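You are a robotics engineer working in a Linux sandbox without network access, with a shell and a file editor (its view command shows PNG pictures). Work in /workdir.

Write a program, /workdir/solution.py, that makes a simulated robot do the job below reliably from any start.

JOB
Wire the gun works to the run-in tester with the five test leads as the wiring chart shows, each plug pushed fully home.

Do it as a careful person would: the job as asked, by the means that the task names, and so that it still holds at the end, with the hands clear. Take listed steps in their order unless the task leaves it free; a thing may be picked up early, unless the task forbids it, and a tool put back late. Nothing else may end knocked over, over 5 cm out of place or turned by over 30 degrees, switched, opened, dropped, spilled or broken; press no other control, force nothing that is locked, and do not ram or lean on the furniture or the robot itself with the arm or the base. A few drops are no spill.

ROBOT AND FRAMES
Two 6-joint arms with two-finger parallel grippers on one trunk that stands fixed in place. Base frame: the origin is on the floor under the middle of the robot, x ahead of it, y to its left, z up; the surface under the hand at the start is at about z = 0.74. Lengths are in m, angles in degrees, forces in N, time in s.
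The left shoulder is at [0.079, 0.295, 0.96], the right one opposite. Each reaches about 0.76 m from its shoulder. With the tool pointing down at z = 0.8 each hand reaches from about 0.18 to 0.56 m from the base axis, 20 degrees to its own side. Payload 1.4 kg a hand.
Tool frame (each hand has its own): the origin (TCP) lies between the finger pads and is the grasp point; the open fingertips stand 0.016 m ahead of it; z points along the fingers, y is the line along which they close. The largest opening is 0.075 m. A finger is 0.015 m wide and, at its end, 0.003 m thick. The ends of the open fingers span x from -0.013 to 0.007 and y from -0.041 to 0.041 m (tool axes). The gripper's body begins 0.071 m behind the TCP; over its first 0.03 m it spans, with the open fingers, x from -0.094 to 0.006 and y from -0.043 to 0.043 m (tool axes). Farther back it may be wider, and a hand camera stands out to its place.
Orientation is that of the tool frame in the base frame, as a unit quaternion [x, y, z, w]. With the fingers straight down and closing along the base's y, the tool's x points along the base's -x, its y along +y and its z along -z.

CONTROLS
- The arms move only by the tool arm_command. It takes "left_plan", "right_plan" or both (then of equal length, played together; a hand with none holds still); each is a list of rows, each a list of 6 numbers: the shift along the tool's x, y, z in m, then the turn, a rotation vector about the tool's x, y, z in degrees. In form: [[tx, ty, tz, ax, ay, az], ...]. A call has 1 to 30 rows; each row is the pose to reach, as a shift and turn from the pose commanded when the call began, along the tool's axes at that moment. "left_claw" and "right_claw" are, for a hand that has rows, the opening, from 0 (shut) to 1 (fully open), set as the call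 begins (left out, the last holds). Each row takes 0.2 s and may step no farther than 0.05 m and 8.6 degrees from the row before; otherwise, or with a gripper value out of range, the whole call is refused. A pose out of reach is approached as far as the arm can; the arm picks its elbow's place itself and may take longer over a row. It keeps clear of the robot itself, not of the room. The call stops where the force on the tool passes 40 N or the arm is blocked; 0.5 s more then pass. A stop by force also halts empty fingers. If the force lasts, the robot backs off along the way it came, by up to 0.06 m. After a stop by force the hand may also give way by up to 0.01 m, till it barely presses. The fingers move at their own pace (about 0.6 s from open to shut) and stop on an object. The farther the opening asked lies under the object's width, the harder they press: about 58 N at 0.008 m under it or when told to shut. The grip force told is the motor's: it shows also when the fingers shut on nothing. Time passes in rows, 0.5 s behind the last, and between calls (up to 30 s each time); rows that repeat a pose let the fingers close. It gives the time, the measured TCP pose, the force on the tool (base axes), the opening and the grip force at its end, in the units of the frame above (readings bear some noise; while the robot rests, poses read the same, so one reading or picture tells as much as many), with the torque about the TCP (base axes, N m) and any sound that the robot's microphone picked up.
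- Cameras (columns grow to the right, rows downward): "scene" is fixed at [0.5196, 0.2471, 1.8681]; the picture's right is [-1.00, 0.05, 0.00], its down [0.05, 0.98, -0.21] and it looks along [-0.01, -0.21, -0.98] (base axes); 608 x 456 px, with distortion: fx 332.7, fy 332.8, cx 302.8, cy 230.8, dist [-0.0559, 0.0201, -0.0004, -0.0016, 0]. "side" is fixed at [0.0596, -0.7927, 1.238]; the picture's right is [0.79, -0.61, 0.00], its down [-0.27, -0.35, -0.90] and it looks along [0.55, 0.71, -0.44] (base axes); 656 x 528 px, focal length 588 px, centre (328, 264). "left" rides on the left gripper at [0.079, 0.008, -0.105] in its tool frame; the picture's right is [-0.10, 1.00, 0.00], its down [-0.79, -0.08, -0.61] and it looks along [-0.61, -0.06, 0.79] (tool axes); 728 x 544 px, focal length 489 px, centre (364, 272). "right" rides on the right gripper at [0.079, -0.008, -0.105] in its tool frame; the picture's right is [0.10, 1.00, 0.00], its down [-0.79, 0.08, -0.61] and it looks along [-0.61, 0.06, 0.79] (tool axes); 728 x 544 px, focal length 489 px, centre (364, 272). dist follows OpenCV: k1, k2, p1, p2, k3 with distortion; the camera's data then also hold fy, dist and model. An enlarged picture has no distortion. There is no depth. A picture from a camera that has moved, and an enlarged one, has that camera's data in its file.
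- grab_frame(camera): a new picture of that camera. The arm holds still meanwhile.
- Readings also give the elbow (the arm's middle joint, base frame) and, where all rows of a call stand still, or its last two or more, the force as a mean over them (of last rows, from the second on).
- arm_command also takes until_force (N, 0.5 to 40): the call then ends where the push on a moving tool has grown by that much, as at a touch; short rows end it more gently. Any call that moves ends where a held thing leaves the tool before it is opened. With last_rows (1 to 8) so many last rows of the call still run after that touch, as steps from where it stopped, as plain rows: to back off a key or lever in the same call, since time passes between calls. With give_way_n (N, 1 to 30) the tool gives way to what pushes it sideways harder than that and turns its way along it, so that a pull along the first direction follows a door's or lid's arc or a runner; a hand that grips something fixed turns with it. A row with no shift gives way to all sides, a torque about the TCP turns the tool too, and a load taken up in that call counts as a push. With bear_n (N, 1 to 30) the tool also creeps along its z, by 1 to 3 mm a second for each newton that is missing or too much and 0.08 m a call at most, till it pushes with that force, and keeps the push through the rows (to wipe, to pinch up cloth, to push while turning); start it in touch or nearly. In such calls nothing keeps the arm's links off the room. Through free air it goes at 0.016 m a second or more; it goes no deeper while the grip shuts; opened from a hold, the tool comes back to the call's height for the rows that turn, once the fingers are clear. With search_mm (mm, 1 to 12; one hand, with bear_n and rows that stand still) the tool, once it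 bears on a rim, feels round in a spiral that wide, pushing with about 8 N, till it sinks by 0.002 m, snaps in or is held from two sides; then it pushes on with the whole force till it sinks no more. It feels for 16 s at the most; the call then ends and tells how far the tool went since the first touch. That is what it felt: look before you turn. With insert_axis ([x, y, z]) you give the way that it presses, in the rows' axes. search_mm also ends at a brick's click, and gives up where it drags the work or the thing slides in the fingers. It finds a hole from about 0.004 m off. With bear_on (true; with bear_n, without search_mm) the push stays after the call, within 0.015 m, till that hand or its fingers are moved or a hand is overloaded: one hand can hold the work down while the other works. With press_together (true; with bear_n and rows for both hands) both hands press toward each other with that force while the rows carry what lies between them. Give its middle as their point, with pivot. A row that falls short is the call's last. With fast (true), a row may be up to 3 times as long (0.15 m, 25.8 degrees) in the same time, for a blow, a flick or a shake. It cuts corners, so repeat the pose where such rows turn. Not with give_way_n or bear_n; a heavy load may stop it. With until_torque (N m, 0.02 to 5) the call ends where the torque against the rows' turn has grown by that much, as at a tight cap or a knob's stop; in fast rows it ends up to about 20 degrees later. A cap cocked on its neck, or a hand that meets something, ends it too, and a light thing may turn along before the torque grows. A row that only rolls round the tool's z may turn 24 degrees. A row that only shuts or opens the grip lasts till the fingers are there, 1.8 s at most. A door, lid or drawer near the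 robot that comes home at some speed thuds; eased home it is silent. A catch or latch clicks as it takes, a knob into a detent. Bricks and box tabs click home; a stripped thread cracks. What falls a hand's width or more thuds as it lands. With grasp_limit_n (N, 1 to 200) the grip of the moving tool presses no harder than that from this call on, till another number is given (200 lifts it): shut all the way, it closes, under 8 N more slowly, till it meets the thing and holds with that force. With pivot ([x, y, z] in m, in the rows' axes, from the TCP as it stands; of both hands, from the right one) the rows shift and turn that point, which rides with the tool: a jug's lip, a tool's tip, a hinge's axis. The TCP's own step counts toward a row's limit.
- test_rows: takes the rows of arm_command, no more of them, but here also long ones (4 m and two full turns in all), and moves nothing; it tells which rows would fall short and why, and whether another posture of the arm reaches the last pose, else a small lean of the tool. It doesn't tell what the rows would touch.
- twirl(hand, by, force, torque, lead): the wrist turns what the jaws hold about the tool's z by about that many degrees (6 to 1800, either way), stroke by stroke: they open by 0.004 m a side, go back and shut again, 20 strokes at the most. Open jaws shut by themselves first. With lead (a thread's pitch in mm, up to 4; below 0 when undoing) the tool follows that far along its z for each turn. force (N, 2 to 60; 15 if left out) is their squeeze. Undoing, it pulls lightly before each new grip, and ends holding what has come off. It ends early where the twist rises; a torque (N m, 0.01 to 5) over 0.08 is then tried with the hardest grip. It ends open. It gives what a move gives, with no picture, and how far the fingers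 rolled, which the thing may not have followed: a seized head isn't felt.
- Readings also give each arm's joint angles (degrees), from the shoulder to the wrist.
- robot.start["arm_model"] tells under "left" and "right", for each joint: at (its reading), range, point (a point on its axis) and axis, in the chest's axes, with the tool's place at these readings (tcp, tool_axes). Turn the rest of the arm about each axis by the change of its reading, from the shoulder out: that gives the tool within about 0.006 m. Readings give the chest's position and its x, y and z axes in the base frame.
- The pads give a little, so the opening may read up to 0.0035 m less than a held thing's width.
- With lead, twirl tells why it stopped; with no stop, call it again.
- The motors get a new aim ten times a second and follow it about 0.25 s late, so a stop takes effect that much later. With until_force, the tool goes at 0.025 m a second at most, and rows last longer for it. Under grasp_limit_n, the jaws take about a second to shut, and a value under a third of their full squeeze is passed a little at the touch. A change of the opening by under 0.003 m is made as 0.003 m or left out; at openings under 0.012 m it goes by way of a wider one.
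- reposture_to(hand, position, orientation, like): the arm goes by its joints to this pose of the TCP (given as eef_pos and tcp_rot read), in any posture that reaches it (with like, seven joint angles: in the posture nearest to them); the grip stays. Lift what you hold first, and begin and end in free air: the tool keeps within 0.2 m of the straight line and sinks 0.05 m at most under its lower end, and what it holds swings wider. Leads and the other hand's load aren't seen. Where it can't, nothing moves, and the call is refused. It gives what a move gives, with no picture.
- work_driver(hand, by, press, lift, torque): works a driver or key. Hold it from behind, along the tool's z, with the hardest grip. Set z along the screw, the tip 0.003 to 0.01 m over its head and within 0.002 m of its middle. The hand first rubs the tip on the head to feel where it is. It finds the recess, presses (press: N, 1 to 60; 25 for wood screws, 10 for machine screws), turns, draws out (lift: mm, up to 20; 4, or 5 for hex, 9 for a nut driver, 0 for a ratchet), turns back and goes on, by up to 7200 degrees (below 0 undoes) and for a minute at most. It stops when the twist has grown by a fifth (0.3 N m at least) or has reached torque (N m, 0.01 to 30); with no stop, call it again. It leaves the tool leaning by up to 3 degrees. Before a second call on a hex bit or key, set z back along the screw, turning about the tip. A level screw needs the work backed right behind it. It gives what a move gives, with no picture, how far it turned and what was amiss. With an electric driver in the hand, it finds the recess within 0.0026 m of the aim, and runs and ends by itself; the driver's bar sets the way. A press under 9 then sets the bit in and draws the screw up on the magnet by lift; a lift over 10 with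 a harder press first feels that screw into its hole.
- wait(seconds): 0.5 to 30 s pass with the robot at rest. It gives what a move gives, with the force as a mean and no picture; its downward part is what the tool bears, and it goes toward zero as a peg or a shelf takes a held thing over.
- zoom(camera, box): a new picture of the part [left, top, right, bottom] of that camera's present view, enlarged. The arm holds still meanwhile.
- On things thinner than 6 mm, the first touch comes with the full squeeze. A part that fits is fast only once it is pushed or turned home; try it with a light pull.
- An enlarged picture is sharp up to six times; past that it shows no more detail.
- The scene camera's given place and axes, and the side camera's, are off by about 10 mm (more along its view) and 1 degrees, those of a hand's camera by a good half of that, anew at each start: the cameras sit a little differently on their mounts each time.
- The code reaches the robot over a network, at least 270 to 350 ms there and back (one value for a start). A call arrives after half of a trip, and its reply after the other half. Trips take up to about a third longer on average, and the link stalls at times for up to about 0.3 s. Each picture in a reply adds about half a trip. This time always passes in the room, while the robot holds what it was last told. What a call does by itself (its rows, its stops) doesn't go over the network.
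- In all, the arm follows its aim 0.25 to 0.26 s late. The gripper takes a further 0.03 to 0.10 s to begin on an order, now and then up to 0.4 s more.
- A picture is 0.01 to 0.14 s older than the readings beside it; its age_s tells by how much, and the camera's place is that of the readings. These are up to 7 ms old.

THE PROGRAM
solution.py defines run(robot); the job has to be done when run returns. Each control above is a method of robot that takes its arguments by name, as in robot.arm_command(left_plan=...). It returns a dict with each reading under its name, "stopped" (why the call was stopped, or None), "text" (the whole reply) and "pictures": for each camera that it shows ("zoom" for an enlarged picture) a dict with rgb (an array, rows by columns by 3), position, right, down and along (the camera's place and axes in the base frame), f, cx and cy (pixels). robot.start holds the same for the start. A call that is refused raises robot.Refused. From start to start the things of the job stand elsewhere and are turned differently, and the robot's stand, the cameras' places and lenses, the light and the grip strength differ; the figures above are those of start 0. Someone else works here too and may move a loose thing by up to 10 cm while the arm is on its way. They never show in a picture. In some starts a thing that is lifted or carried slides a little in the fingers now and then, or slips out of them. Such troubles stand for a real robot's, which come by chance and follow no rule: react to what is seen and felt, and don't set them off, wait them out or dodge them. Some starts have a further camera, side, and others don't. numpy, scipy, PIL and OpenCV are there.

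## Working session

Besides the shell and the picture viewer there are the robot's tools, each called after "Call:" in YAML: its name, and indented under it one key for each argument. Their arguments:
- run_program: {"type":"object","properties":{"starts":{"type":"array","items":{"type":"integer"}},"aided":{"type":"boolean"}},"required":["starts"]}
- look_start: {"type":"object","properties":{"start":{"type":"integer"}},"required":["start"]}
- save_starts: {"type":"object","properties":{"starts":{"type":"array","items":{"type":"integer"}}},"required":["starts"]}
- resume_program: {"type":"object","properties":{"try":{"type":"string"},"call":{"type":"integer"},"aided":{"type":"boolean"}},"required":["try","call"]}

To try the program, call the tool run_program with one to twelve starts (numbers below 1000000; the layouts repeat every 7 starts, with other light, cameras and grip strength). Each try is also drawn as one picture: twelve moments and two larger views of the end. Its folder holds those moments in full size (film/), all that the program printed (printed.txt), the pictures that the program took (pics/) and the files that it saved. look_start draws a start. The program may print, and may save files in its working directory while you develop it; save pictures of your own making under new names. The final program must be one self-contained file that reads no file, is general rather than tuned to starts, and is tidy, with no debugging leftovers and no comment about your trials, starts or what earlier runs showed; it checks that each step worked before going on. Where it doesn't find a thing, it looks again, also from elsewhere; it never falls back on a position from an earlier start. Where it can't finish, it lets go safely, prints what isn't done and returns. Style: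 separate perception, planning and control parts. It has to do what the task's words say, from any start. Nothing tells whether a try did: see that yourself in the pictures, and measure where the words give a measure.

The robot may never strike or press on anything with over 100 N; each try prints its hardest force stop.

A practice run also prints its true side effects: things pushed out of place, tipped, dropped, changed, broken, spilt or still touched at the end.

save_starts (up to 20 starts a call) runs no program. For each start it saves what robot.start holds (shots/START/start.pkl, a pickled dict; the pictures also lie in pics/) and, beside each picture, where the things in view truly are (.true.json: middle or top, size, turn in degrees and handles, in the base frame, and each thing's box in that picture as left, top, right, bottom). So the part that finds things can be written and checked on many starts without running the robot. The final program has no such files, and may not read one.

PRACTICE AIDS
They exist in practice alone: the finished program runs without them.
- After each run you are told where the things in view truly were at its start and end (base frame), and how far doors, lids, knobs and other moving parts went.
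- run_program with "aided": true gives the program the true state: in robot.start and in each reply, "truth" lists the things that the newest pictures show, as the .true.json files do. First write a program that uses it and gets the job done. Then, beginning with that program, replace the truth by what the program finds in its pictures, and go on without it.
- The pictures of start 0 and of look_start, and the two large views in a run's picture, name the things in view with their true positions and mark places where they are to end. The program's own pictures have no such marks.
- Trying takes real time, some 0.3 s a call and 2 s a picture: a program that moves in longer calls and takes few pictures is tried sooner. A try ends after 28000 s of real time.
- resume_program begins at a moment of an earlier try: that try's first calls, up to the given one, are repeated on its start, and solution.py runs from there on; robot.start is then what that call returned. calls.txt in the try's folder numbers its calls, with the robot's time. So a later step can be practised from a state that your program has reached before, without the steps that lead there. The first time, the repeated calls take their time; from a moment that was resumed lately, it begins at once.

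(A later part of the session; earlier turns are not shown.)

```bash
cd /workdir && cat src/c_plugs.py src/d_calib.py src/e_bench.py
```

```text
# =============================================================================
# Perception: leads and plugs
# A plug's frame: origin in the middle of the body's front face, x along the pin.
# =============================================================================

LEAD_COLOURS = {            # hue, hue tolerance, least saturation
    "brown": (20.0, 8.0, 0.28),
    "blue": (-136.0, 9.0, 0.40),
    "green": (132.0, 16.0, 0.26),
    "red": (1.5, 8.0, 0.38),
    "yellow": (44.0, 11.0, 0.38),
}
LEAD_LENGTH = 0.53
PLUG_RADIUS = 0.007
PIN_LENGTH = 0.014
BODY_LENGTH = 0.0332
PLUG_MIDDLE = -0.014 * X
OUTLINE_POINTS = 90


def tube(sections, squareness):
    """Vertices of a body along x, from (x, half width) sections."""
    angles = (np.arange(24) + 0.5) * np.pi / 12
    ring = np.c_[0 * angles, np.cos(angles), np.sin(angles)]
    ring /= ((np.abs(ring) ** squareness).sum(1) ** (1 / squareness))[:, None]
    return np.concatenate([x * X + half_width * ring for x, half_width in sections])


PLUG_BODY = tube([(0.0, 0.00613), (-0.0012, 0.00715), (-0.0289, 0.00715), (-BODY_LENGTH, 0.0049)], 3.7)
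PLUG_TAIL = tube([(-BODY_LENGTH, 0.0027), (-0.047, 0.0017)], 2.0)


def lead_mask(view, colour):
    """Where the picture has a lead's colour."""
    centre, tolerance, least = LEAD_COLOURS[colour]
    hue, saturation, value = view.hsv.transpose(2, 0, 1)
    return (np.abs(wrap(hue - centre)) < tolerance) & (saturation > least) & (value > 0.11)


def plug_outline(view, plug):
    """Points of the body on its outline in the picture, with the outward normals there."""
    pixels = view.project(PLUG_BODY, plug)
    corners = cv2.convexHull(pixels.astype(np.float32), returnPoints=False).ravel()
    following = np.roll(corners, -1)
    sides = pixels[following] - pixels[corners]
    ends = np.cumsum(np.linalg.norm(sides, axis=1))
    places = (np.arange(OUTLINE_POINTS) + 0.5) * ends[-1] / OUTLINE_POINTS
    side = np.searchsorted(ends, places)
    left = ((ends[side] - places) / np.linalg.norm(sides[side], axis=1))[:, None]
    points = PLUG_BODY[corners[side]] * left + PLUG_BODY[following[side]] * (1 - left)
    return points, unit(sides[side][:, ::-1] * [1, -1])


def plug_evidence(view, colour):
    """1 where the picture has the lead's colour, 0 where it may be covered, -1 elsewhere."""
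    others = np.any([lead_mask(view, other) for other in LEAD_COLOURS if other != colour], axis=0)
    return np.float32(np.where(others | (view.hidden > 0), 0, np.where(lead_mask(view, colour), 1, -1)))


def plug_match(view, evidence, plug):
    """How well a plug at this pose explains the evidence, 1 at best."""
    body, tail = view.project(PLUG_BODY, plug), view.project(PLUG_TAIL, plug)
    margin = 0.0035 * view.scale(plug[:3, 3])
    both = np.r_[body, tail]
    low = np.maximum(np.floor(both.min(0) - margin), 0).astype(int)
    high = np.maximum(np.ceil(both.max(0) + margin), 0).astype(int)
    patch = evidence[low[1]:high[1], low[0]:high[0]]
    if not patch.size:
        return 0.0
    inside = np.zeros(patch.shape, np.uint8)
    paint_hull(inside, body - low)
    paint_hull(inside, tail - low)
    around = (cv2.distanceTransform(1 - inside, cv2.DIST_L2, 3) < margin) & (inside == 0)
    area = sum(cv2.contourArea(cv2.convexHull(np.float32(part))) for part in (body, tail))
    return (patch[inside > 0].sum() - 0.8 * (patch[around] > 0).sum()) / area


def plug_edges(view, colour, plug, reach):
    """Outline points paired with the edges of the lead's colour found within a reach of them."""
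    points, normals = plug_outline(view, plug)
    scale = view.scale(plug[:3, 3])
    steps = np.linspace(-reach, reach, 41) * scale
    pixels = view.project(points, plug)
    profiles = sample(view.tones, pixels[:, None] + steps[:, None] * normals[:, None])
    slopes = np.linalg.norm(np.nan_to_num(np.gradient(profiles, axis=1)), axis=2)
    rise = strongest_rise(np.cumsum(slopes, axis=1) - slopes / 2, steps)
    found = pixels + np.nan_to_num(rise)[:, None] * normals
    sides = found[:, None] + max(0.0005 * scale, 1.8) * np.array([[-1], [1]]) * normals[:, None]
    inside, outside = np.nan_to_num(sample(view.tones, sides)).transpose(1, 0, 2)
    hue, saturation, _ = cv2.cvtColor(inside[None] ** 2 / 255, cv2.COLOR_RGB2HSV)[0].T
    good = np.isfinite(rise) & (np.linalg.norm(inside - outside, axis=1) > 1.0)
    good &= (np.abs(wrap(hue - LEAD_COLOURS[colour][0])) < LEAD_COLOURS[colour][1] + 6) & (saturation > 0.15)
    good &= sample(np.float32(view.hidden), sides).max(1) < 0.5
    return points[good], found[good], normals[good], max(0.00015 * scale, 0.5)


def fit_plug(views, colour, guess, doubt, reaches=(0.003, 0.0018, 0.001)):
    """The pose that lays the plug's outline on the views, and the share of it that agrees."""
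    change = np.zeros(6)
    for reach in reaches:
        plug = guess @ small_pose(change)
        edges = [plug_edges(view, colour, plug, reach) for view in views]

        def misses(values):
            moved = guess @ small_pose(values)
            return np.concatenate([((view.project(points, moved) - found) * normals).sum(1) / error
                                   for view, (points, found, normals, error) in zip(views, edges)])

        if sum(len(points) for points, *_ in edges) < 8:
            return guess, 0.0
        change = robust_fit(misses, change, np.array(doubt), 1.5)
    return guess @ small_pose(change), (np.abs(misses(change)) < 2.0).sum() / (OUTLINE_POINTS * len(views))


def plug_gap(view, colour, socket):
    """How far a plug stands out from a socket; None where the view shows no plug there."""
    evidence, fits = plug_evidence(view, colour), []
    for roll in range(-45, 45, 15):
        plugs = [rolled(socket @ pose(-gap * X), roll) for gap in np.arange(0, 0.012, 0.002)]
        rough = max(plugs, key=lambda plug: plug_match(view, evidence, plug))
        fits.append(fit_plug([view], colour, rough, (0.003, 0.0003, 0.0003, 0.2, 0.02, 0.02)))
    plug, share = max(fits, key=lambda fit: fit[1])
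    note("gap", 0, round(share, 2), round(plug_match(view, evidence, plug), 2), pose_error(inverse(socket) @ plug, np.eye(4)))
    return -(inverse(socket) @ plug)[0, 3] if share > 0.3 and plug_match(view, evidence, plug) > 0.2 else None


def find_plugs(view, colour, places):
    """The plugs of one lead that lie on a level grid of places in this view, as (match, pose)."""
    evidence = plug_evidence(view, colour)
    top_view = np.nan_to_num(sample(np.maximum(evidence, 0), view.project(places)))
    top_view *= np.linalg.norm(places - view.camera[:3, 3], axis=-1) < 0.55
    blobs = cv2.GaussianBlur(top_view, (0, 0), 2.5) - cv2.GaussianBlur(top_view, (0, 0), 9)
    peaks = np.argwhere((blobs == ndimage.maximum_filter(blobs, 11)) & (blobs > 0.28))
    plugs = []
    for row, column in sorted(peaks, key=lambda peak: -blobs[tuple(peak)])[:5]:
        def lying(yaw, slide):
            return pose(places[row, column], yawed(yaw)) @ pose(slide * X - PLUG_MIDDLE)

        def match(plug):
            return plug_match(view, evidence, plug)

        axis = max(range(0, 360, 12), key=lambda yaw: match(lying(yaw, 0.0)))
        for yaw in (axis, axis + 180):
            rough = max((lying(yaw, slide) for slide in np.arange(-0.009, 0.01, 0.003)), key=match)
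            plug, _ = fit_plug([view], colour, rough, (0.005, 0.005, 0.0001, 0.002, 0.002, 0.2))
            plugs.append((match(plug), plug))
    return plugs


def distinct_plugs(plugs, least_match):
    """The best match at each place, best first."""
    distinct = []
    for match, plug in sorted(plugs, key=lambda fit: -fit[0]):
        middle = apply(plug, PLUG_MIDDLE)
        if match > least_match and all(np.linalg.norm(middle - apply(other, PLUG_MIDDLE)) > 0.014
                                       for _, other in distinct):
            distinct.append((match, plug))
    return distinct


def lead_stretch(points, near, height):
    """Where points of a lead form a single strand near a place, a pose that grips take it by."""
    nearest = points[np.argmin(np.linalg.norm(points - near, axis=1))]
    strand = points[np.linalg.norm(points - nearest, axis=1) < 0.018]
    if len(strand) < 12 or np.linalg.norm(nearest - near) > 0.02:
        return None
    spreads, axes = np.linalg.eigh(np.cov(strand.T))
    if spreads[0] > 0.0022 ** 2 or spreads[1] < 0.008 ** 2:
        return None
    return pose([*strand.mean(0), height + PLUG_RADIUS - 0.002], yawed(yaw_of(axes[:, 1]))) @ pose(-PLUG_MIDDLE)

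# =============================================================================
# Perception: where the hands and their cameras truly are
# =============================================================================

HANDS = ("left", "right")
FULL_OPENING = 0.075
JOINT_STIFFNESS = np.array([80.0, 75.0, 65.0, 10.5, 10.0, 9.0])         # N m per radian
FINGERTIP = np.array([0.0065, 0.0015, 0.014])       # its far corner, with the fingers shut


def reported_camera(picture):
    axes = np.c_[picture["right"], picture["down"], picture["along"]]
    return pose(picture["position"], Rotation.from_matrix(axes).as_matrix())


class HandModel:
    """The difference between an arm's readings and the truth: joint offsets, sag, camera mount."""

    SAG = np.radians([0.035, 0.035, 0.09, 0.5, 0.4, 0.2])       # per N m of load
    PLAY = np.radians([0.1, 0.0, 0.0, 0.15, 0.12, 0.05])
    DOUBT = np.r_[np.radians([0.4, 0.4, 0.4, 1.2, 1.2, 1.2]),
                  np.radians([0.001, 0.02, 0.04, 0.25, 0.25, 0.2]),
                  0.006, 0.006, 0.008, np.radians([0.6, 0.6, 0.6])]

    def __init__(self, kinematics, nominal_mount):
        self.kinematics = kinematics
        self.nominal_mount = nominal_mount
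        self.values = np.zeros(len(self.DOUBT))

    @property
    def mount(self):
        return self.nominal_mount @ small_pose(self.values[12:])

    def correction(self, joints, swing=0.0):
        """Takes a read pose to the true one, given the way that the first joint last turned."""
        tool, axes, points = self.kinematics.chain(joints)
        weights = [((points[1] + points[2]) / 2, 13, 2), ((points[2] + points[3]) / 2, 10, 3),
                   (points[3], 4, 3), (points[4], 4, 4), (apply(tool, [-0.035, 0, -0.11]), 8, 6)]
        torque = np.zeros(6)
        for centre, newtons, carriers in weights:
            lever = (centre - points)[:carriers]
            torque[:carriers] += newtons * (axes[:carriers, 1] * lever[:, 0] - axes[:carriers, 0] * lever[:, 1])
        slack = np.r_[-swing, np.tanh(torque[1:] / 0.1)]
        change = self.values[:6] + (self.SAG + self.values[6:12]) * torque + self.PLAY * slack
        return self.kinematics.chain(joints + np.degrees(change))[0] @ inverse(tool)

    def camera(self, shot):
        """The true pose of the camera for a shot."""
        read = reported_camera(shot.picture)
        return self.correction(shot.joints, shot.swing) @ read @ small_pose(self.values[12:])


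class Shot:
    """A hand camera's picture with the arm's state at that time."""

    def __init__(self, arm, picture):
        self.picture, self.hand, self.gap = picture, arm.hand, arm.gap
        self.joints, self.swing = arm.joints, arm.swing


def calibrate(models, panels, sightings, fingertips):
    """Adjusts both hand models and both panels' poses to all that the cameras saw of them."""
    kinds, size = list(panels), len(HandModel.DOUBT)
    doubt = np.r_[np.tile(HandModel.DOUBT, 2), np.tile([0.05, 0.05, 0.05, 0.2], len(kinds))]
    upright = {kind: level(panel) for kind, panel in panels.items()}

    def adopt(values):
        for i, hand in enumerate(HANDS):
            models[hand].values = values[i * size:(i + 1) * size]
        for kind, (x, y, z, yaw) in zip(kinds, values[2 * size:].reshape(-1, 4)):
            panels[kind] = upright[kind] @ small_pose([x, y, z, 0, 0, yaw])

    def misses(values):
        adopt(values)
        result = [pose_error(models[shot.hand].camera(shot) @ seen, panels[kind])
                  / np.repeat([0.0005, np.radians(0.17)], 3) for shot, kind, seen in sightings]
        for shot, pixels in fingertips:
            corners = (FINGERTIP + shot.gap / 2 * Y) * [[1, -1, 1], [1, 1, 1]]
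            view = View(dict(shot.picture, rgb=np.zeros(3)), models[shot.hand].mount, 1.0)
            result.append((view.project(corners) - pixels).ravel() / 1.0)
        return np.concatenate(result)

    values = np.r_[models["left"].values, models["right"].values, np.zeros(4 * len(kinds))]
    for tolerance in (30.0, 5.0, 2.0):
        values = robust_fit(misses, values, doubt, tolerance, rounds=2)
    return np.median(np.abs(misses(values)))


# =============================================================================
# Perception: the bench and what is on it
# =============================================================================

CELL = 0.002
PLACES = np.stack(np.meshgrid(np.arange(0.14, 0.8, CELL), np.arange(-0.72, 0.72, CELL), indexing="ij"), -1)
UNSEEN, BARE, OTHER = -3, -2, -1        # a cell holds one of these, or the number of a lead
PANEL_BOXES = {"tester": [((0.0, -0.119, -SOCKET_HEIGHT), (0.100, 0.119, 0.035))],
               "gun works": [((0.0, -0.119, -SOCKET_HEIGHT), (0.030, 0.119, 0.035)),
                             ((0.03, -0.119, -SOCKET_HEIGHT), (0.120, 0.119, 0.050))]}
CHART_BOX = ((0.15, -0.27, -SOCKET_HEIGHT), (0.36, 0.27, 0.31))         # from between the panels
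ROBOT_BOX = ((-0.3, -0.36, 0.0), (0.132, 0.36, 1.0))
SEATED_PLUG_BOX = ((-0.05, -0.008, -0.008), (0.0, 0.008, 0.008))


class Bench:
    """The fixtures, the plugs that are home, and what the latest views show of the loose leads."""

    def __init__(self, panels, wiring):
        self.panels, self.wiring = panels, wiring
        self.height = np.mean([panel[2, 3] for panel in panels.values()]) - SOCKET_HEIGHT
        self.seated = set()
        self.top, self.floor = np.zeros((2, *PLACES.shape[:2]), np.uint8)
        self.forget()

    def forget(self):
        """Drops the views, once a lead may have moved."""
        self.cells = np.full(PLACES.shape[:2], UNSEEN)
        self.views, self.found, self.scanned = [], {}, set()

    def socket(self, colour, kind):
        return self.panels[kind] @ pose(SOCKET_OFFSETS[self.wiring[colour][kind]] * Y)

    def open_ends(self, colour):
        return [kind for kind in self.panels if (colour, kind) not in self.seated]

    def anchors(self, colour):
        """Where the lead comes out of its seated plugs, on the map."""
        return [apply(self.socket(*end), -0.05 * X)[:2] for end in self.seated if end[0] == colour]

    def obstacles(self):
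        """Boxes, as (frame, low, high), round all that stands fast on the bench."""
        between = pose(np.mean([panel[:3, 3] for panel in self.panels.values()], axis=0),
                       self.panels["tester"][:3, :3])
        return ([(panel, *box) for kind, panel in self.panels.items() for box in PANEL_BOXES[kind]]
                + [(self.socket(*end), *SEATED_PLUG_BOX) for end in self.seated] + [(between, *CHART_BOX)])

    def clearance(self, points):
        """How far points lie from the fixtures and from the robot's body."""
        return np.min([box_distance(points, *box) for box in [*self.obstacles(), (np.eye(4), *ROBOT_BOX)]], axis=0)

    def places(self, rise):
        return np.dstack([PLACES, np.full(PLACES.shape[:2], self.height + rise)])

    def screen(self, view):
        """Hides the fixtures in a view, so that their paint is not taken for a lead."""
        for frame, low, high in self.obstacles():
            view.hide(lattice(box_corners(np.subtract(low, 0.002), np.add(high, 0.002)), (8, 8, 8)), frame)
        return view

    def absorb(self, view):
        """Enters a view in the map."""
        self.views.append(self.screen(view))
        _, saturation, value = view.hsv.transpose(2, 0, 1)
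        shown = np.where((saturation < 0.2) & (value > 0.17), BARE, OTHER)
        for number, colour in enumerate(LEAD_COLOURS):
            shown[lead_mask(view, colour)] = number
        shown[view.hidden > 0] = UNSEEN
        places = self.places(0.002)
        pixels = np.float32(np.clip(view.project(places) - 0.5, -10, 10000))
        cells = cv2.remap(np.int16(shown), pixels[..., 0], pixels[..., 1], cv2.INTER_NEAREST,
                          borderMode=cv2.BORDER_CONSTANT, borderValue=UNSEEN)
        seen = (cells != UNSEEN) & (unit(view.camera[:3, 3] - places)[..., 2] > 0.5)
        self.cells[seen] = cells[seen]

    def outline_top(self):
        """Widens the bench top to take in all large bare patches, less the strips of floor at its edges."""
        plain = cv2.morphologyEx(np.uint8(self.cells == BARE), cv2.MORPH_OPEN, np.ones((15, 15)))
        _, parts, stats, _ = cv2.connectedComponentsWithStats(plain)
        wide = (parts > 0) & (stats[parts, cv2.CC_STAT_AREA] * CELL ** 2 > 0.008)
        wide &= cv2.blur(np.float32(wide), (121, 1), borderType=cv2.BORDER_CONSTANT) > 0.45
        if wide.any():
            cv2.fillConvexPoly(self.top, cv2.convexHull(cv2.findNonZero(wide | self.top)), 1)
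        covered = np.uint8((self.cells > BARE) & (self.room_to_edge() < 0.04))
        for strip in (np.ones((5, 41)), np.ones((41, 5))):
            self.floor |= cv2.morphologyEx(covered, cv2.MORPH_OPEN, strip, borderValue=0)
        self.floor[wide] = 0
        self.top[self.floor > 0] = 0

    @staticmethod
    def at(chart, points):
        """A map's values at points."""
        index = np.rint((np.asarray(points)[..., :2] - PLACES[0, 0]) / CELL).astype(int)
        return chart[tuple(np.moveaxis(np.clip(index, 0, np.array(chart.shape) - 1), -1, 0))]

    def room_to_edge(self):
        return CELL * cv2.distanceTransform(np.pad(self.top, 1), cv2.DIST_L2, 5)[1:-1, 1:-1]

    def lead(self, colour):
        """The cells that a lead lies on."""
        return (self.cells == list(LEAD_COLOURS).index(colour)) & (self.room_to_edge() > 0.008)

    def leads(self, besides=None):
        return np.any([self.lead(colour) for colour in LEAD_COLOURS if colour != besides], axis=0)

    def room_to_leads(self, besides=None):
        """Each cell's distance from the leads and from what is unknown."""
        taken = cv2.medianBlur(np.uint8(self.cells == UNSEEN), 5) | self.leads(besides) | (self.top == 0)
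        return CELL * cv2.distanceTransform(np.uint8(taken == 0), cv2.DIST_L2, 5)

    def loose_plugs(self, colour, least_match=0.55):
        """The lead's plugs that the views show lying on the bench, as (match, pose), best first."""
        for number, view in enumerate(self.views):
            if (number, colour) not in self.found:
                self.found[number, colour] = find_plugs(view, colour, self.places(PLUG_RADIUS))
        plugs = [fit for number in range(len(self.views)) for fit in self.found[number, colour]
                 if self.at(self.room_to_edge(), apply(fit[1], PLUG_MIDDLE)) > 0.003]
        return distinct_plugs(plugs, least_match)[:len(self.open_ends(colour))]

    def crowding(self, colour, plug):
        """The share of the fingers' room beside a plug that other leads take up."""
        beside = lattice(box_corners((-0.03, -0.017, 0), (-0.004, 0.017, 0)), (14, 18, 1))
        return self.at(self.leads(colour), apply(plug, beside)).mean()

    def way_along(self, colour, start):
        """For each cell of a lead, the least length of lead that can lie between it and a point."""
        own = self.lead(colour)
        straight = np.linalg.norm(PLACES - start, axis=-1)
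        band = cv2.dilate(np.uint8(own), np.ones((7, 7)))
        reached = np.uint8(own & (straight < straight[own].min() + CELL))
        way = np.zeros(own.shape)
        for step in range(round(LEAD_LENGTH / CELL)):
            kernel = cv2.getStructuringElement(cv2.MORPH_CROSS if step % 2 else cv2.MORPH_RECT, (3, 3))
            grown = cv2.dilate(reached, kernel) & band
            way[grown > reached] = straight[own].min() + step * CELL
            reached = grown
        return np.maximum(way, straight)

    def way_from(self, colour, plug):
        """For each cell, the length of lead from a loose plug, as far as its strand can be followed."""
        near = cv2.GaussianBlur(np.float32(self.lead(colour)), (0, 0), 1.0)
        place, heading = apply(plug, -0.04 * X)[:2], yaw_of(-plug[:, 0])
        way = np.full(near.shape, np.inf)
        for length in np.arange(0.045, LEAD_LENGTH / 2, 0.005):
            bends = np.arange(-30, 31, 5)
            ways = np.array([yawed(heading + bend)[:2, 0] for bend in bends])
            cover = self.at(near, place + np.arange(0.002, 0.024, 0.002)[:, None, None] * ways).mean(0)
            best = np.argmax(cover - 0.002 * np.abs(bends))
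            if cover[best] < 0.08:
                break
            place, heading = place + 0.005 * ways[best], heading + bends[best]
            way[np.isinf(way) & (np.linalg.norm(PLACES - place, axis=-1) < 0.006)] = length
        return way

    def free_stretches(self, colour, plug):
        """Places where the fingers can pinch a lead, as poses like a plug's.

        Each comes with the length of lead from there to the loose end, the shortest first.
        """
        own = self.lead(colour)
        if own.sum() < 30:
            return []
        beyond = np.full(own.shape, LEAD_LENGTH / 2)
        free = own & (self.room_to_leads(colour) > 0.014)
        for anchor in self.anchors(colour):
            beyond = np.maximum(LEAD_LENGTH - 0.05 - self.way_along(colour, anchor), 0.05)
        for anchor in chain(*map(self.anchors, self.wiring)):
            free &= np.linalg.norm(PLACES - anchor, axis=-1) > 0.065
        if plug is not None:
            beyond = np.minimum(beyond, self.way_from(colour, plug))
        free &= beyond < 0.36
        stretches = []
        for point, length in sorted(zip(PLACES[free], beyond[free]), key=lambda place: place[1]):
            stretch = lead_stretch(PLACES[own], point, self.height)
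            if stretch is not None and all(np.linalg.norm(stretch[:3, 3] - other[:3, 3]) > 0.015
                                           for other, _ in stretches):
                stretches.append((stretch, length))
        return stretches
```

```bash
cd /workdir && cat src/g_plan.py src/h_arm.py
```

```text
# =============================================================================
# Planning
# A plug goes into its socket held from behind. One that lies the wrong way for
# that is first taken from its pin's end and dragged round.
# =============================================================================

GRASP_OPENING = 0.028
HOVER = 0.055
HARDEST_PUSH = 25.0
HAND_POINTS = np.concatenate(gripper_parts(GRASP_OPENING))
DRAG_RISE = 0.025
DRAG_RUN_IN = 0.14
TRAIL = 0.12                # the way over which a dragged lead swings in behind its plug
LEAD_REACH = 0.40           # how far from a seated end the other one may be taken


class Grip:
    """A way to hold a lying plug; `tool` is the tool's pose in the plug's frame."""

    def __init__(self, reverse, tilt):
        self.reverse, self.tilt = reverse, tilt
        sine, cosine = np.sin(np.radians(tilt)), np.cos(np.radians(tilt))
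        behind = 0.015 + (-0.008 if reverse else 0.022) * sine
        above = 0.015 * cosine + 0.006 * sine - PLUG_RADIUS + 0.002
        self.swing = 115.0 - 0.58 * tilt        # how far the hand can face away from its arm's bearing
        self.tool = pose([-behind, 0, above], tool_rotation(180 * reverse, tilt))


PLUGGING_GRIP = Grip(False, 33)
DRAGGING_GRIPS = [Grip(reverse, tilt) for tilt in (3, 12, 22, -8, 33) for reverse in (True, False)]


def can_take(bench, arm, plug, grip, margin=0.008):
    """Whether the hand can come down on a plug without touching the fixtures."""
    tools = [shifted(level(plug) @ grip.tool, rise * Z) for rise in (0.0, HOVER / 2, HOVER)]
    return (all(arm.kinematics.reaches(tool, 600 * margin) for tool in tools[::2])
            and bench.clearance(np.concatenate([apply(tool, HAND_POINTS) for tool in tools])).min() > margin)


def plugging_pose(arm, socket):
    """The plug's pose in a socket, rolled as suits the arm best, and the joints' room there."""
    def room(plug):
        joints = arm.kinematics.solve(plug @ PLUGGING_GRIP.tool)
        if joints is None:
            return -90.0
        jacobian = arm.kinematics.jacobian(joints, inverse(PLUGGING_GRIP.tool)[:3, 3])
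        aim = joints + np.degrees(jacobian[:3].T @ plug[:3, 0] * HARDEST_PUSH / JOINT_STIFFNESS)
        return min(arm.kinematics.room(joints), arm.kinematics.room(aim) + 5.0)

    rolls = sorted(range(-40, 41, 5), key=abs)
    plugs = [rolled(socket, roll) for roll in rolls]
    rooms = [room(plug) for plug in plugs]
    best = int(np.argmax(np.minimum(rooms, 15.0) - 0.1 * np.abs(rolls)))
    return plugs[best], rooms[best]


def able_arms(arms, socket):
    """The arms that can push a plug into a socket, the one with more room first."""
    rooms = {arm: plugging_pose(arm, socket)[1] for arm in arms}
    return [arm for arm in sorted(arms, key=rooms.get, reverse=True) if rooms[arm] > 4.0]


def plan_plugging(bench, colour, plugs, takers):
    """An arm and a plug that it can take from behind as it lies, or None."""
    for plug in sorted(plugs, key=lambda plug: bench.crowding(colour, plug)):
        for arm in takers:
            if bench.crowding(colour, plug) < 0.03 and can_take(bench, arm, plug, PLUGGING_GRIP):
                return arm, plug
    return None


def trailing(heading, way):
    """The heading that a plug has once it has been dragged along a straight way."""
    off = np.radians(wrap(heading - yaw_of(way.T)))
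    left = 2 * np.arctan(np.tan(off / 2) * np.exp(-np.linalg.norm(way, axis=-1) / TRAIL))
    return heading + np.degrees(left - off)


def drag_poses(arm, grip, plug, corners):
    """The held plug's poses along a path, turned after its lead as far as the wrist allows.

    The last pose is turned on toward the arm's bearing, as the plug will spring back a little.
    """
    place, heading = plug[:2, 3], yaw_of(plug[:, 0])
    facing = 180 * grip.reverse
    heading = facing + arm.kinematics.bearing(place) + wrap(heading - facing - arm.kinematics.bearing(place))
    poses = []
    for number, corner in enumerate(corners, 1):
        count = int(np.linalg.norm(corner - place) / 0.07) + 1
        way = (corner - place) / count
        for steps_left in reversed(range(count)):
            place, heading = place + way, trailing(heading, way)
            bearing = arm.kinematics.bearing(place)
            if number == len(corners) and not steps_left:
                heading += np.clip(wrap(bearing - heading), -25, 25)
            held = np.clip(heading, facing + bearing - grip.swing, facing + bearing + grip.swing)
            poses.append(pose([*place, plug[2, 3] + DRAG_RISE], yawed(held)))
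    return poses


def rate_drags(bench, colour, plug, socket, taker):
    """Two-legged paths that leave a plug where that arm can take it from behind, best first."""
    x, y, angle = (values.ravel() for values in np.meshgrid(
        np.arange(0.27, 0.56, 0.02), np.arange(-0.56, 0.57, 0.02), np.radians(np.arange(0, 360, 15))))
    ends = np.c_[x, y]
    turns = ends - DRAG_RUN_IN * np.c_[np.cos(angle), np.sin(angle)]
    headings = trailing(trailing(yaw_of(plug[:, 0]), turns - plug[:2, 3]), ends - turns)
    margin = PLUGGING_GRIP.swing - np.abs(wrap(headings - taker.kinematics.bearing(ends)))
    axes = np.c_[np.cos(np.radians(headings)), np.sin(np.radians(headings))]
    to_leads, to_edge = bench.room_to_leads(), bench.room_to_edge()
    room = np.min([bench.at(to_leads, ends + along * axes) for along in (0.01, -0.015, -0.04)], axis=0)
    good = (margin > 15) & (bench.at(to_edge, ends) > 0.06) & (bench.at(to_edge, turns) > 0.02)
    good &= (room > 0.012) & (np.linalg.norm(ends - taker.kinematics.points[0, :2], axis=1) < 0.52)
    to_fixtures = bench.clearance(bench.places(0.035))
    for along, aside in product((0.03, -0.03, -0.09, -0.14), (-0.047, 0.047)):
        good &= bench.at(to_fixtures, ends + along * axes + aside * axes[:, ::-1] * [-1, 1]) > 0.015
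    for anchor in bench.anchors(colour):
        good &= np.linalg.norm(np.stack([ends, turns]) - anchor, axis=-1).max(0) < LEAD_REACH
    crossed = bench.at(to_leads, np.linspace(plug[:2, 3], ends, 20)[3:]) < 0.015
    cost = (np.linalg.norm(turns - plug[:2, 3], axis=1) + 0.7 * np.linalg.norm(ends - socket[:2, 3], axis=1)
            - 0.005 * np.minimum(margin, 45) - 5.0 * np.minimum(room, 0.045) + 0.4 * crossed.mean(0)
            + 0.001 * np.abs(wrap(headings - np.degrees(angle))))
    return [(cost[i], turns[i], ends[i], headings[i]) for i in np.flatnonzero(good)[np.argsort(cost[good])]]


def possible_holds(bench, arms, plug):
    return [(arm, grip) for arm in arms
            for grip in [grip for grip in DRAGGING_GRIPS if can_take(bench, arm, plug, grip)][:2]]


def drag_along(bench, holds, plug, corners):
    """The drag along these corners as (arm, plug, grip, poses), if one of the holds can make it."""
    for arm, grip in holds:
        poses = drag_poses(arm, grip, plug, corners)
        points = np.concatenate([apply(held @ grip.tool, HAND_POINTS) for held in poses])
        if (bench.clearance(points).min() > 0.012 and can_take(bench, arm, shifted(poses[-1], -DRAG_RISE * Z), grip, 0.005)
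                and all(arm.kinematics.reaches(held @ grip.tool, 3.0) for held in poses)):
            return arm, plug, grip, poses
    return None


def plan_drag(bench, colour, plugs, socket, arms, takers):
    """The best drag that leaves one of the plugs ready for one of the takers, or None."""
    plans = []
    for plug in plugs:
        holds = possible_holds(bench, arms, plug)
        for taker in takers if holds else []:
            for cost, corner, end, heading in rate_drags(bench, colour, plug, socket, taker)[:300]:
                serves = all(can_take(bench, taker, pose([*end, plug[2, 3]], yawed(heading + off)),
                                      PLUGGING_GRIP) for off in (-8, 8))
                plan = drag_along(bench, holds, plug, (corner, end)) if serves else None
                if plan is not None:
                    plans.append((cost + 2.0 * bench.crowding(colour, plug), plan))
                    break
    return min(plans, key=lambda rated: rated[0])[1] if plans else None


def plan_pull(bench, colour, plug, stretches, arms):
    """A drag by the lead itself, which draws an awkward or hidden plug into the open; or None."""
    x, y = np.meshgrid(np.arange(0.26, 0.56, 0.02), np.arange(-0.56, 0.57, 0.02))
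    ends = np.c_[x.ravel(), y.ravel()]
    ends = ends[bench.at(bench.room_to_edge(), ends) > 0.04]
    to_leads = bench.room_to_leads(colour)
    for stretch, beyond in stretches[:40]:
        holds = possible_holds(bench, arms, stretch)
        stuck = (stretch if plug is None else plug)[:2, 3]
        drawn = np.linalg.norm(ends - stuck, axis=1) - (0.0 if plug is None else beyond)
        landing = np.c_[ends + beyond * unit(stuck - ends), np.full(len(ends), stretch[2, 3])]
        worth = (np.minimum(drawn, 0.1) + np.minimum(bench.clearance(landing), 0.1)
                 + 2.0 * np.minimum(bench.at(to_leads, landing), 0.04)
                 - 0.1 * np.linalg.norm(ends - stretch[:2, 3], axis=1))
        worth[drawn < 0.04] = -np.inf
        for anchor in bench.anchors(colour):
            worth[np.linalg.norm(ends - anchor, axis=1) > LEAD_REACH + 0.04 - beyond] = -np.inf
        for i in np.argsort(-worth)[:100] if holds else []:
            plan = drag_along(bench, holds, stretch, [ends[i]]) if worth[i] > -np.inf else None
            if plan is not None:
                return plan
    return None


def first_end(bench, colour):
    """The panel to plug into next: while both are open, the one nearer to the lead."""
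    middle = PLACES[bench.lead(colour)].mean(0) if bench.lead(colour).any() else np.zeros(2)
    return min(bench.open_ends(colour), key=lambda kind: np.linalg.norm(bench.socket(colour, kind)[:2, 3] - middle))


def choose_lead(bench, colours):
    """Of these leads, the one whose plugs lie nearest the way of all the others."""
    front = np.mean([panel[:3, 3] for panel in bench.panels.values()], axis=0) - 0.3 * X

    def rank(colour):
        plugs = [plug for _, plug in bench.loose_plugs(colour)]
        missing = len(bench.open_ends(colour)) - len(plugs)
        return missing + sum(np.linalg.norm(plug[:3, 3] - front) + bench.crowding(colour, plug)
                             for plug in plugs) / max(len(plugs), 1)

    return min(colours, key=rank)

# =============================================================================
# Control: one arm
# =============================================================================

TRAVEL_HEIGHT = 0.86
HELD_BACK = 0.018           # a hand this far from its command has met something
TWIST = 8.0


class Setback(Exception):
    """A step that went wrong; a new look and a new plan may mend it."""


class Arm:
    """One arm: its readings, corrected by its model, and straight moves to true poses."""

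    def __init__(self, robot, hand):
        start = robot.start
        chest = pose(start["chest position"],
                     Rotation.from_matrix(np.array(start["chest axes"]).T).as_matrix())
        self.robot, self.hand = robot, hand
        self.side = 1 if hand == "left" else -1
        self.kinematics = Kinematics(start["arm_model"][hand], chest)
        self.joints, self.swing = self.kinematics.home, 0.0
        self.note(start)
        self.commanded = self.read
        camera = reported_camera(start["pictures"][hand])
        self.model = HandModel(self.kinematics, inverse(self.read) @ camera)
        self.frame = start["pictures"][hand]
        self.balance = np.ones(3)
        self.sounds = ""

    def note(self, reply):
        def reading(name):
            return np.array(reply[f"{self.hand}_{name}"], float)

        joints = reading("joint angles")[self.kinematics.used]
        self.swing = float(np.clip(self.swing + (joints[0] - self.joints[0]) / 0.25, -1, 1))
        self.joints = joints
        self.read = pose(reading("eef_pos"), Rotation.from_quat(reading("tcp_rot")).as_matrix())
        self.gap = float(reading("finger_gap"))
        self.force = reading("wrist_force")

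    @property
    def pose(self):
        """Where the tool truly is."""
        return self.model.correction(self.joints, self.swing) @ self.read

    @property
    def lag(self):
        return np.linalg.norm(self.commanded[:3, 3] - self.read[:3, 3])

    def play(self, commands, opening=None, **options):
        """Commands these poses one after another; False where the robot stopped on the way."""
        if opening is not None:
            options[f"{self.hand}_claw"] = float(np.clip(opening / FULL_OPENING, 0, 1))
        while commands:
            steps = [inverse(self.commanded) @ command for command in commands[:30]]
            rows = [[*step[:3, 3], *np.degrees(turn_vector(step[:3, :3]))] for step in steps]
            rows = np.array(list(takewhile(lambda row: np.linalg.norm(row[3:]) < 160, rows))).tolist()
            reply = self.robot.arm_command(**{f"{self.hand}_plan": rows}, **options)
            self.note(reply)
            self.sounds += "".join(line for line in reply["text"].splitlines() if line.startswith("heard"))
            self.commanded, commands = commands[len(rows) - 1], commands[len(rows):]
            fell_short = "out of reach" in reply["text"] and self.lag > 0.007
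            failed = reply["stopped"] or fell_short and (commands or self.lag > HELD_BACK)
            if failed or fell_short:
                self.commanded = self.read
            if failed:
                return False
        return True

    def path(self, targets, speed):
        """Commands that go through true poses, straight if the joints allow; None out of reach."""
        kinematics, commands = self.kinematics, [self.commanded]
        joints = kinematics.solve(self.commanded, self.joints)
        joints = self.joints if joints is None else joints
        least_room = min(0.0, kinematics.room(joints) - 3.0)
        for target in targets:
            end = kinematics.solve(target)
            if end is not None:
                target = inverse(self.model.correction(end)) @ target
                end = kinematics.solve(target, end)
            if kinematics.room(end) < least_room:
                return None
            leg = line(commands[-1], target, speed)
            if not kinematics.follows(leg, joints, least_room):
                leg = kinematics.sweep(joints, end)
                if min(frame[2, 3] for frame in leg) < min(commands[-1][2, 3], target[2, 3]) - 0.012:
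                    return None
            commands, joints = commands + leg, end
        return commands[1:] + commands[-1:]

    def move(self, *targets, speed=0.22, opening=None, **options):
        commands = self.path(targets, speed)
        if commands is None:
            raise Setback(f"the {self.hand} hand cannot reach its goal")
        if not self.play(commands, opening, **options):
            raise Setback(f"the {self.hand} hand was stopped on its way")
        self.give_way()

    def give_way(self):
        """Takes the strain off a hand that is held back; tells whether it was."""
        if self.lag < HELD_BACK:
            return False
        self.play(line(self.commanded, self.read, 0.15) + [self.read])
        if self.lag > HELD_BACK / 2:
            self.commanded = self.read
        return True

    def raised(self, frame, height=TRAVEL_HEIGHT):
        """The pose over a frame at a height, tilted if that is what it takes to get there."""
        over = shifted(frame, max(height - frame[2, 3], 0.0) * Z)
        options = [pose(over[:3, 3], tool_rotation(*(tool_angles(over[:3, :3]) + tilt * Y)))
                   for tilt in (0, -10, 10, -20, 20)]
        return next((option for option in options if self.kinematics.reaches(option, 2.0)), over)

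    def travel(self, target, opening=None):
        """Goes up, over and down to a pose, by way of an easy posture if need be."""
        start = [self.raised(self.pose)] if self.pose[2, 3] < TRAVEL_HEIGHT - 0.005 else []
        end = [self.raised(target), target] if target[2, 3] < TRAVEL_HEIGHT - 0.005 else [target]
        middle = ((start or [self.pose])[0][:3, 3] + end[0][:3, 3]) / 2
        easy = pose(middle, tool_rotation(self.kinematics.bearing(middle)))
        self.move(*(start + end if self.path(start + end, 0.22) else start + [easy] + end), opening=opening)

    def steer(self, target, share=1.0):
        """Turns the joints by just what lies between the tool and a true pose nearby."""
        tool = self.kinematics.chain(self.joints)[0]
        joints = self.kinematics.solve(tool @ inverse(self.pose) @ target, self.joints)
        if joints is None or not self.shift_aim([share * (joints - self.joints)], 3.0) or self.give_way():
            raise Setback(f"the {self.hand} hand is held back")

    def press(self, point, axis, force, advance=0.0):
        """Pushes a point of the tool along an axis, twisting to and fro against binding, and eases off.

        The joints are springs, so each is aimed ahead by just what the force will bend it.
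        """
        jacobian = self.kinematics.jacobian(self.joints, point)
        bend = np.degrees(jacobian[:3].T @ axis * force / JOINT_STIFFNESS)
        twist = np.linalg.solve(jacobian, np.r_[0, 0, 0, TWIST * axis])
        ahead = np.degrees(np.linalg.solve(jacobian, np.r_[advance * axis, 0, 0, 0]))
        self.shift_aim([ahead + bend + way * twist for way in (1, -1, 1, -1)] + [ahead], 6.0)

    def shift_aim(self, steps, pace):
        """Aims the joints at each of these steps from their present aim, at a pace in degrees a row."""
        def tool(joints):
            return self.kinematics.chain(joints)[0]

        aim = self.kinematics.solve(tool(self.joints) @ inverse(self.read) @ self.commanded, self.joints)
        if aim is None:
            raise Setback(f"the {self.hand} arm is at the end of its reach")
        base, commands = self.commanded @ inverse(tool(aim)), []
        lowest, highest = (self.kinematics.limits + [2.0, -2.0]).T
        aims = [aim] + [np.clip(aim + step, np.minimum(lowest, aim), np.maximum(highest, aim)) for step in steps]
        for start, end in zip(aims, aims[1:]):
            change = pose_error(tool(end), tool(start))
            rows = max(int(max(np.degrees(np.linalg.norm(change[3:])), 200 * np.linalg.norm(change[:3])) / pace) + 1, 2)
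            commands += [base @ tool(joints) for joints in np.linspace(start, end, rows + 1)[1:]]
        return self.play(commands + commands[-1:])

    def settle(self, target, tolerance=0.001, rounds=3):
        """Works off what friction and sag leave between the tool and a target."""
        for number in range(rounds):
            if np.linalg.norm(target[:3, 3] - self.pose[:3, 3]) < tolerance:
                break
            self.steer(target, 0.8 if number else 1.0)

    def set_fingers(self, opening):
        return self.play([self.commanded] * 2, opening)

    def withdraw(self):
        """Lets go of whatever is held and rises clear of the bench."""
        self.set_fingers(max(self.gap, GRASP_OPENING))
        self.move(self.raised(self.pose))

    def shoot(self, point=None, width=180):
        """A picture, or an enlarged one of so many pixels round a point."""
        if point is None:
            return Shot(self, self.robot.grab_frame(camera=self.hand)["pictures"][self.hand])
        whole = np.array(self.frame["rgb"].shape[1::-1])
        size = whole * width / whole[0]
        middle = View(self.frame, self.pose @ self.model.mount, 1.0).project(point)
        corner = np.clip(middle - size / 2, 0, whole - size)
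        reply = self.robot.zoom(camera=self.hand, box=[int(edge) for edge in (*corner, *(corner + size))])
        return Shot(self, reply["pictures"]["zoom"])

    def view(self, shot):
        return View(shot.picture, self.model.camera(shot), self.balance)

    def look(self, point=None, width=180):
        """A view in which the hand itself is hidden."""
        view = self.view(self.shoot(point, width))
        for part in gripper_parts(self.gap)[:-1]:
            view.hide(part, self.pose)
        view.hidden = cv2.dilate(view.hidden, np.ones((3, 3)), iterations=round(view.focal / 400))
        return view

    def viewpoint(self, point, rotation, distance, row=140.0):
        """The tool pose that has a point at this distance and row, midway across the picture."""
        sight = self.model.mount[:3, :3] @ unit(np.array([0.0, row - self.frame["cy"], self.frame["f"]]))
        return pose(point - rotation @ (self.model.mount[:3, 3] + distance * sight), rotation)
```

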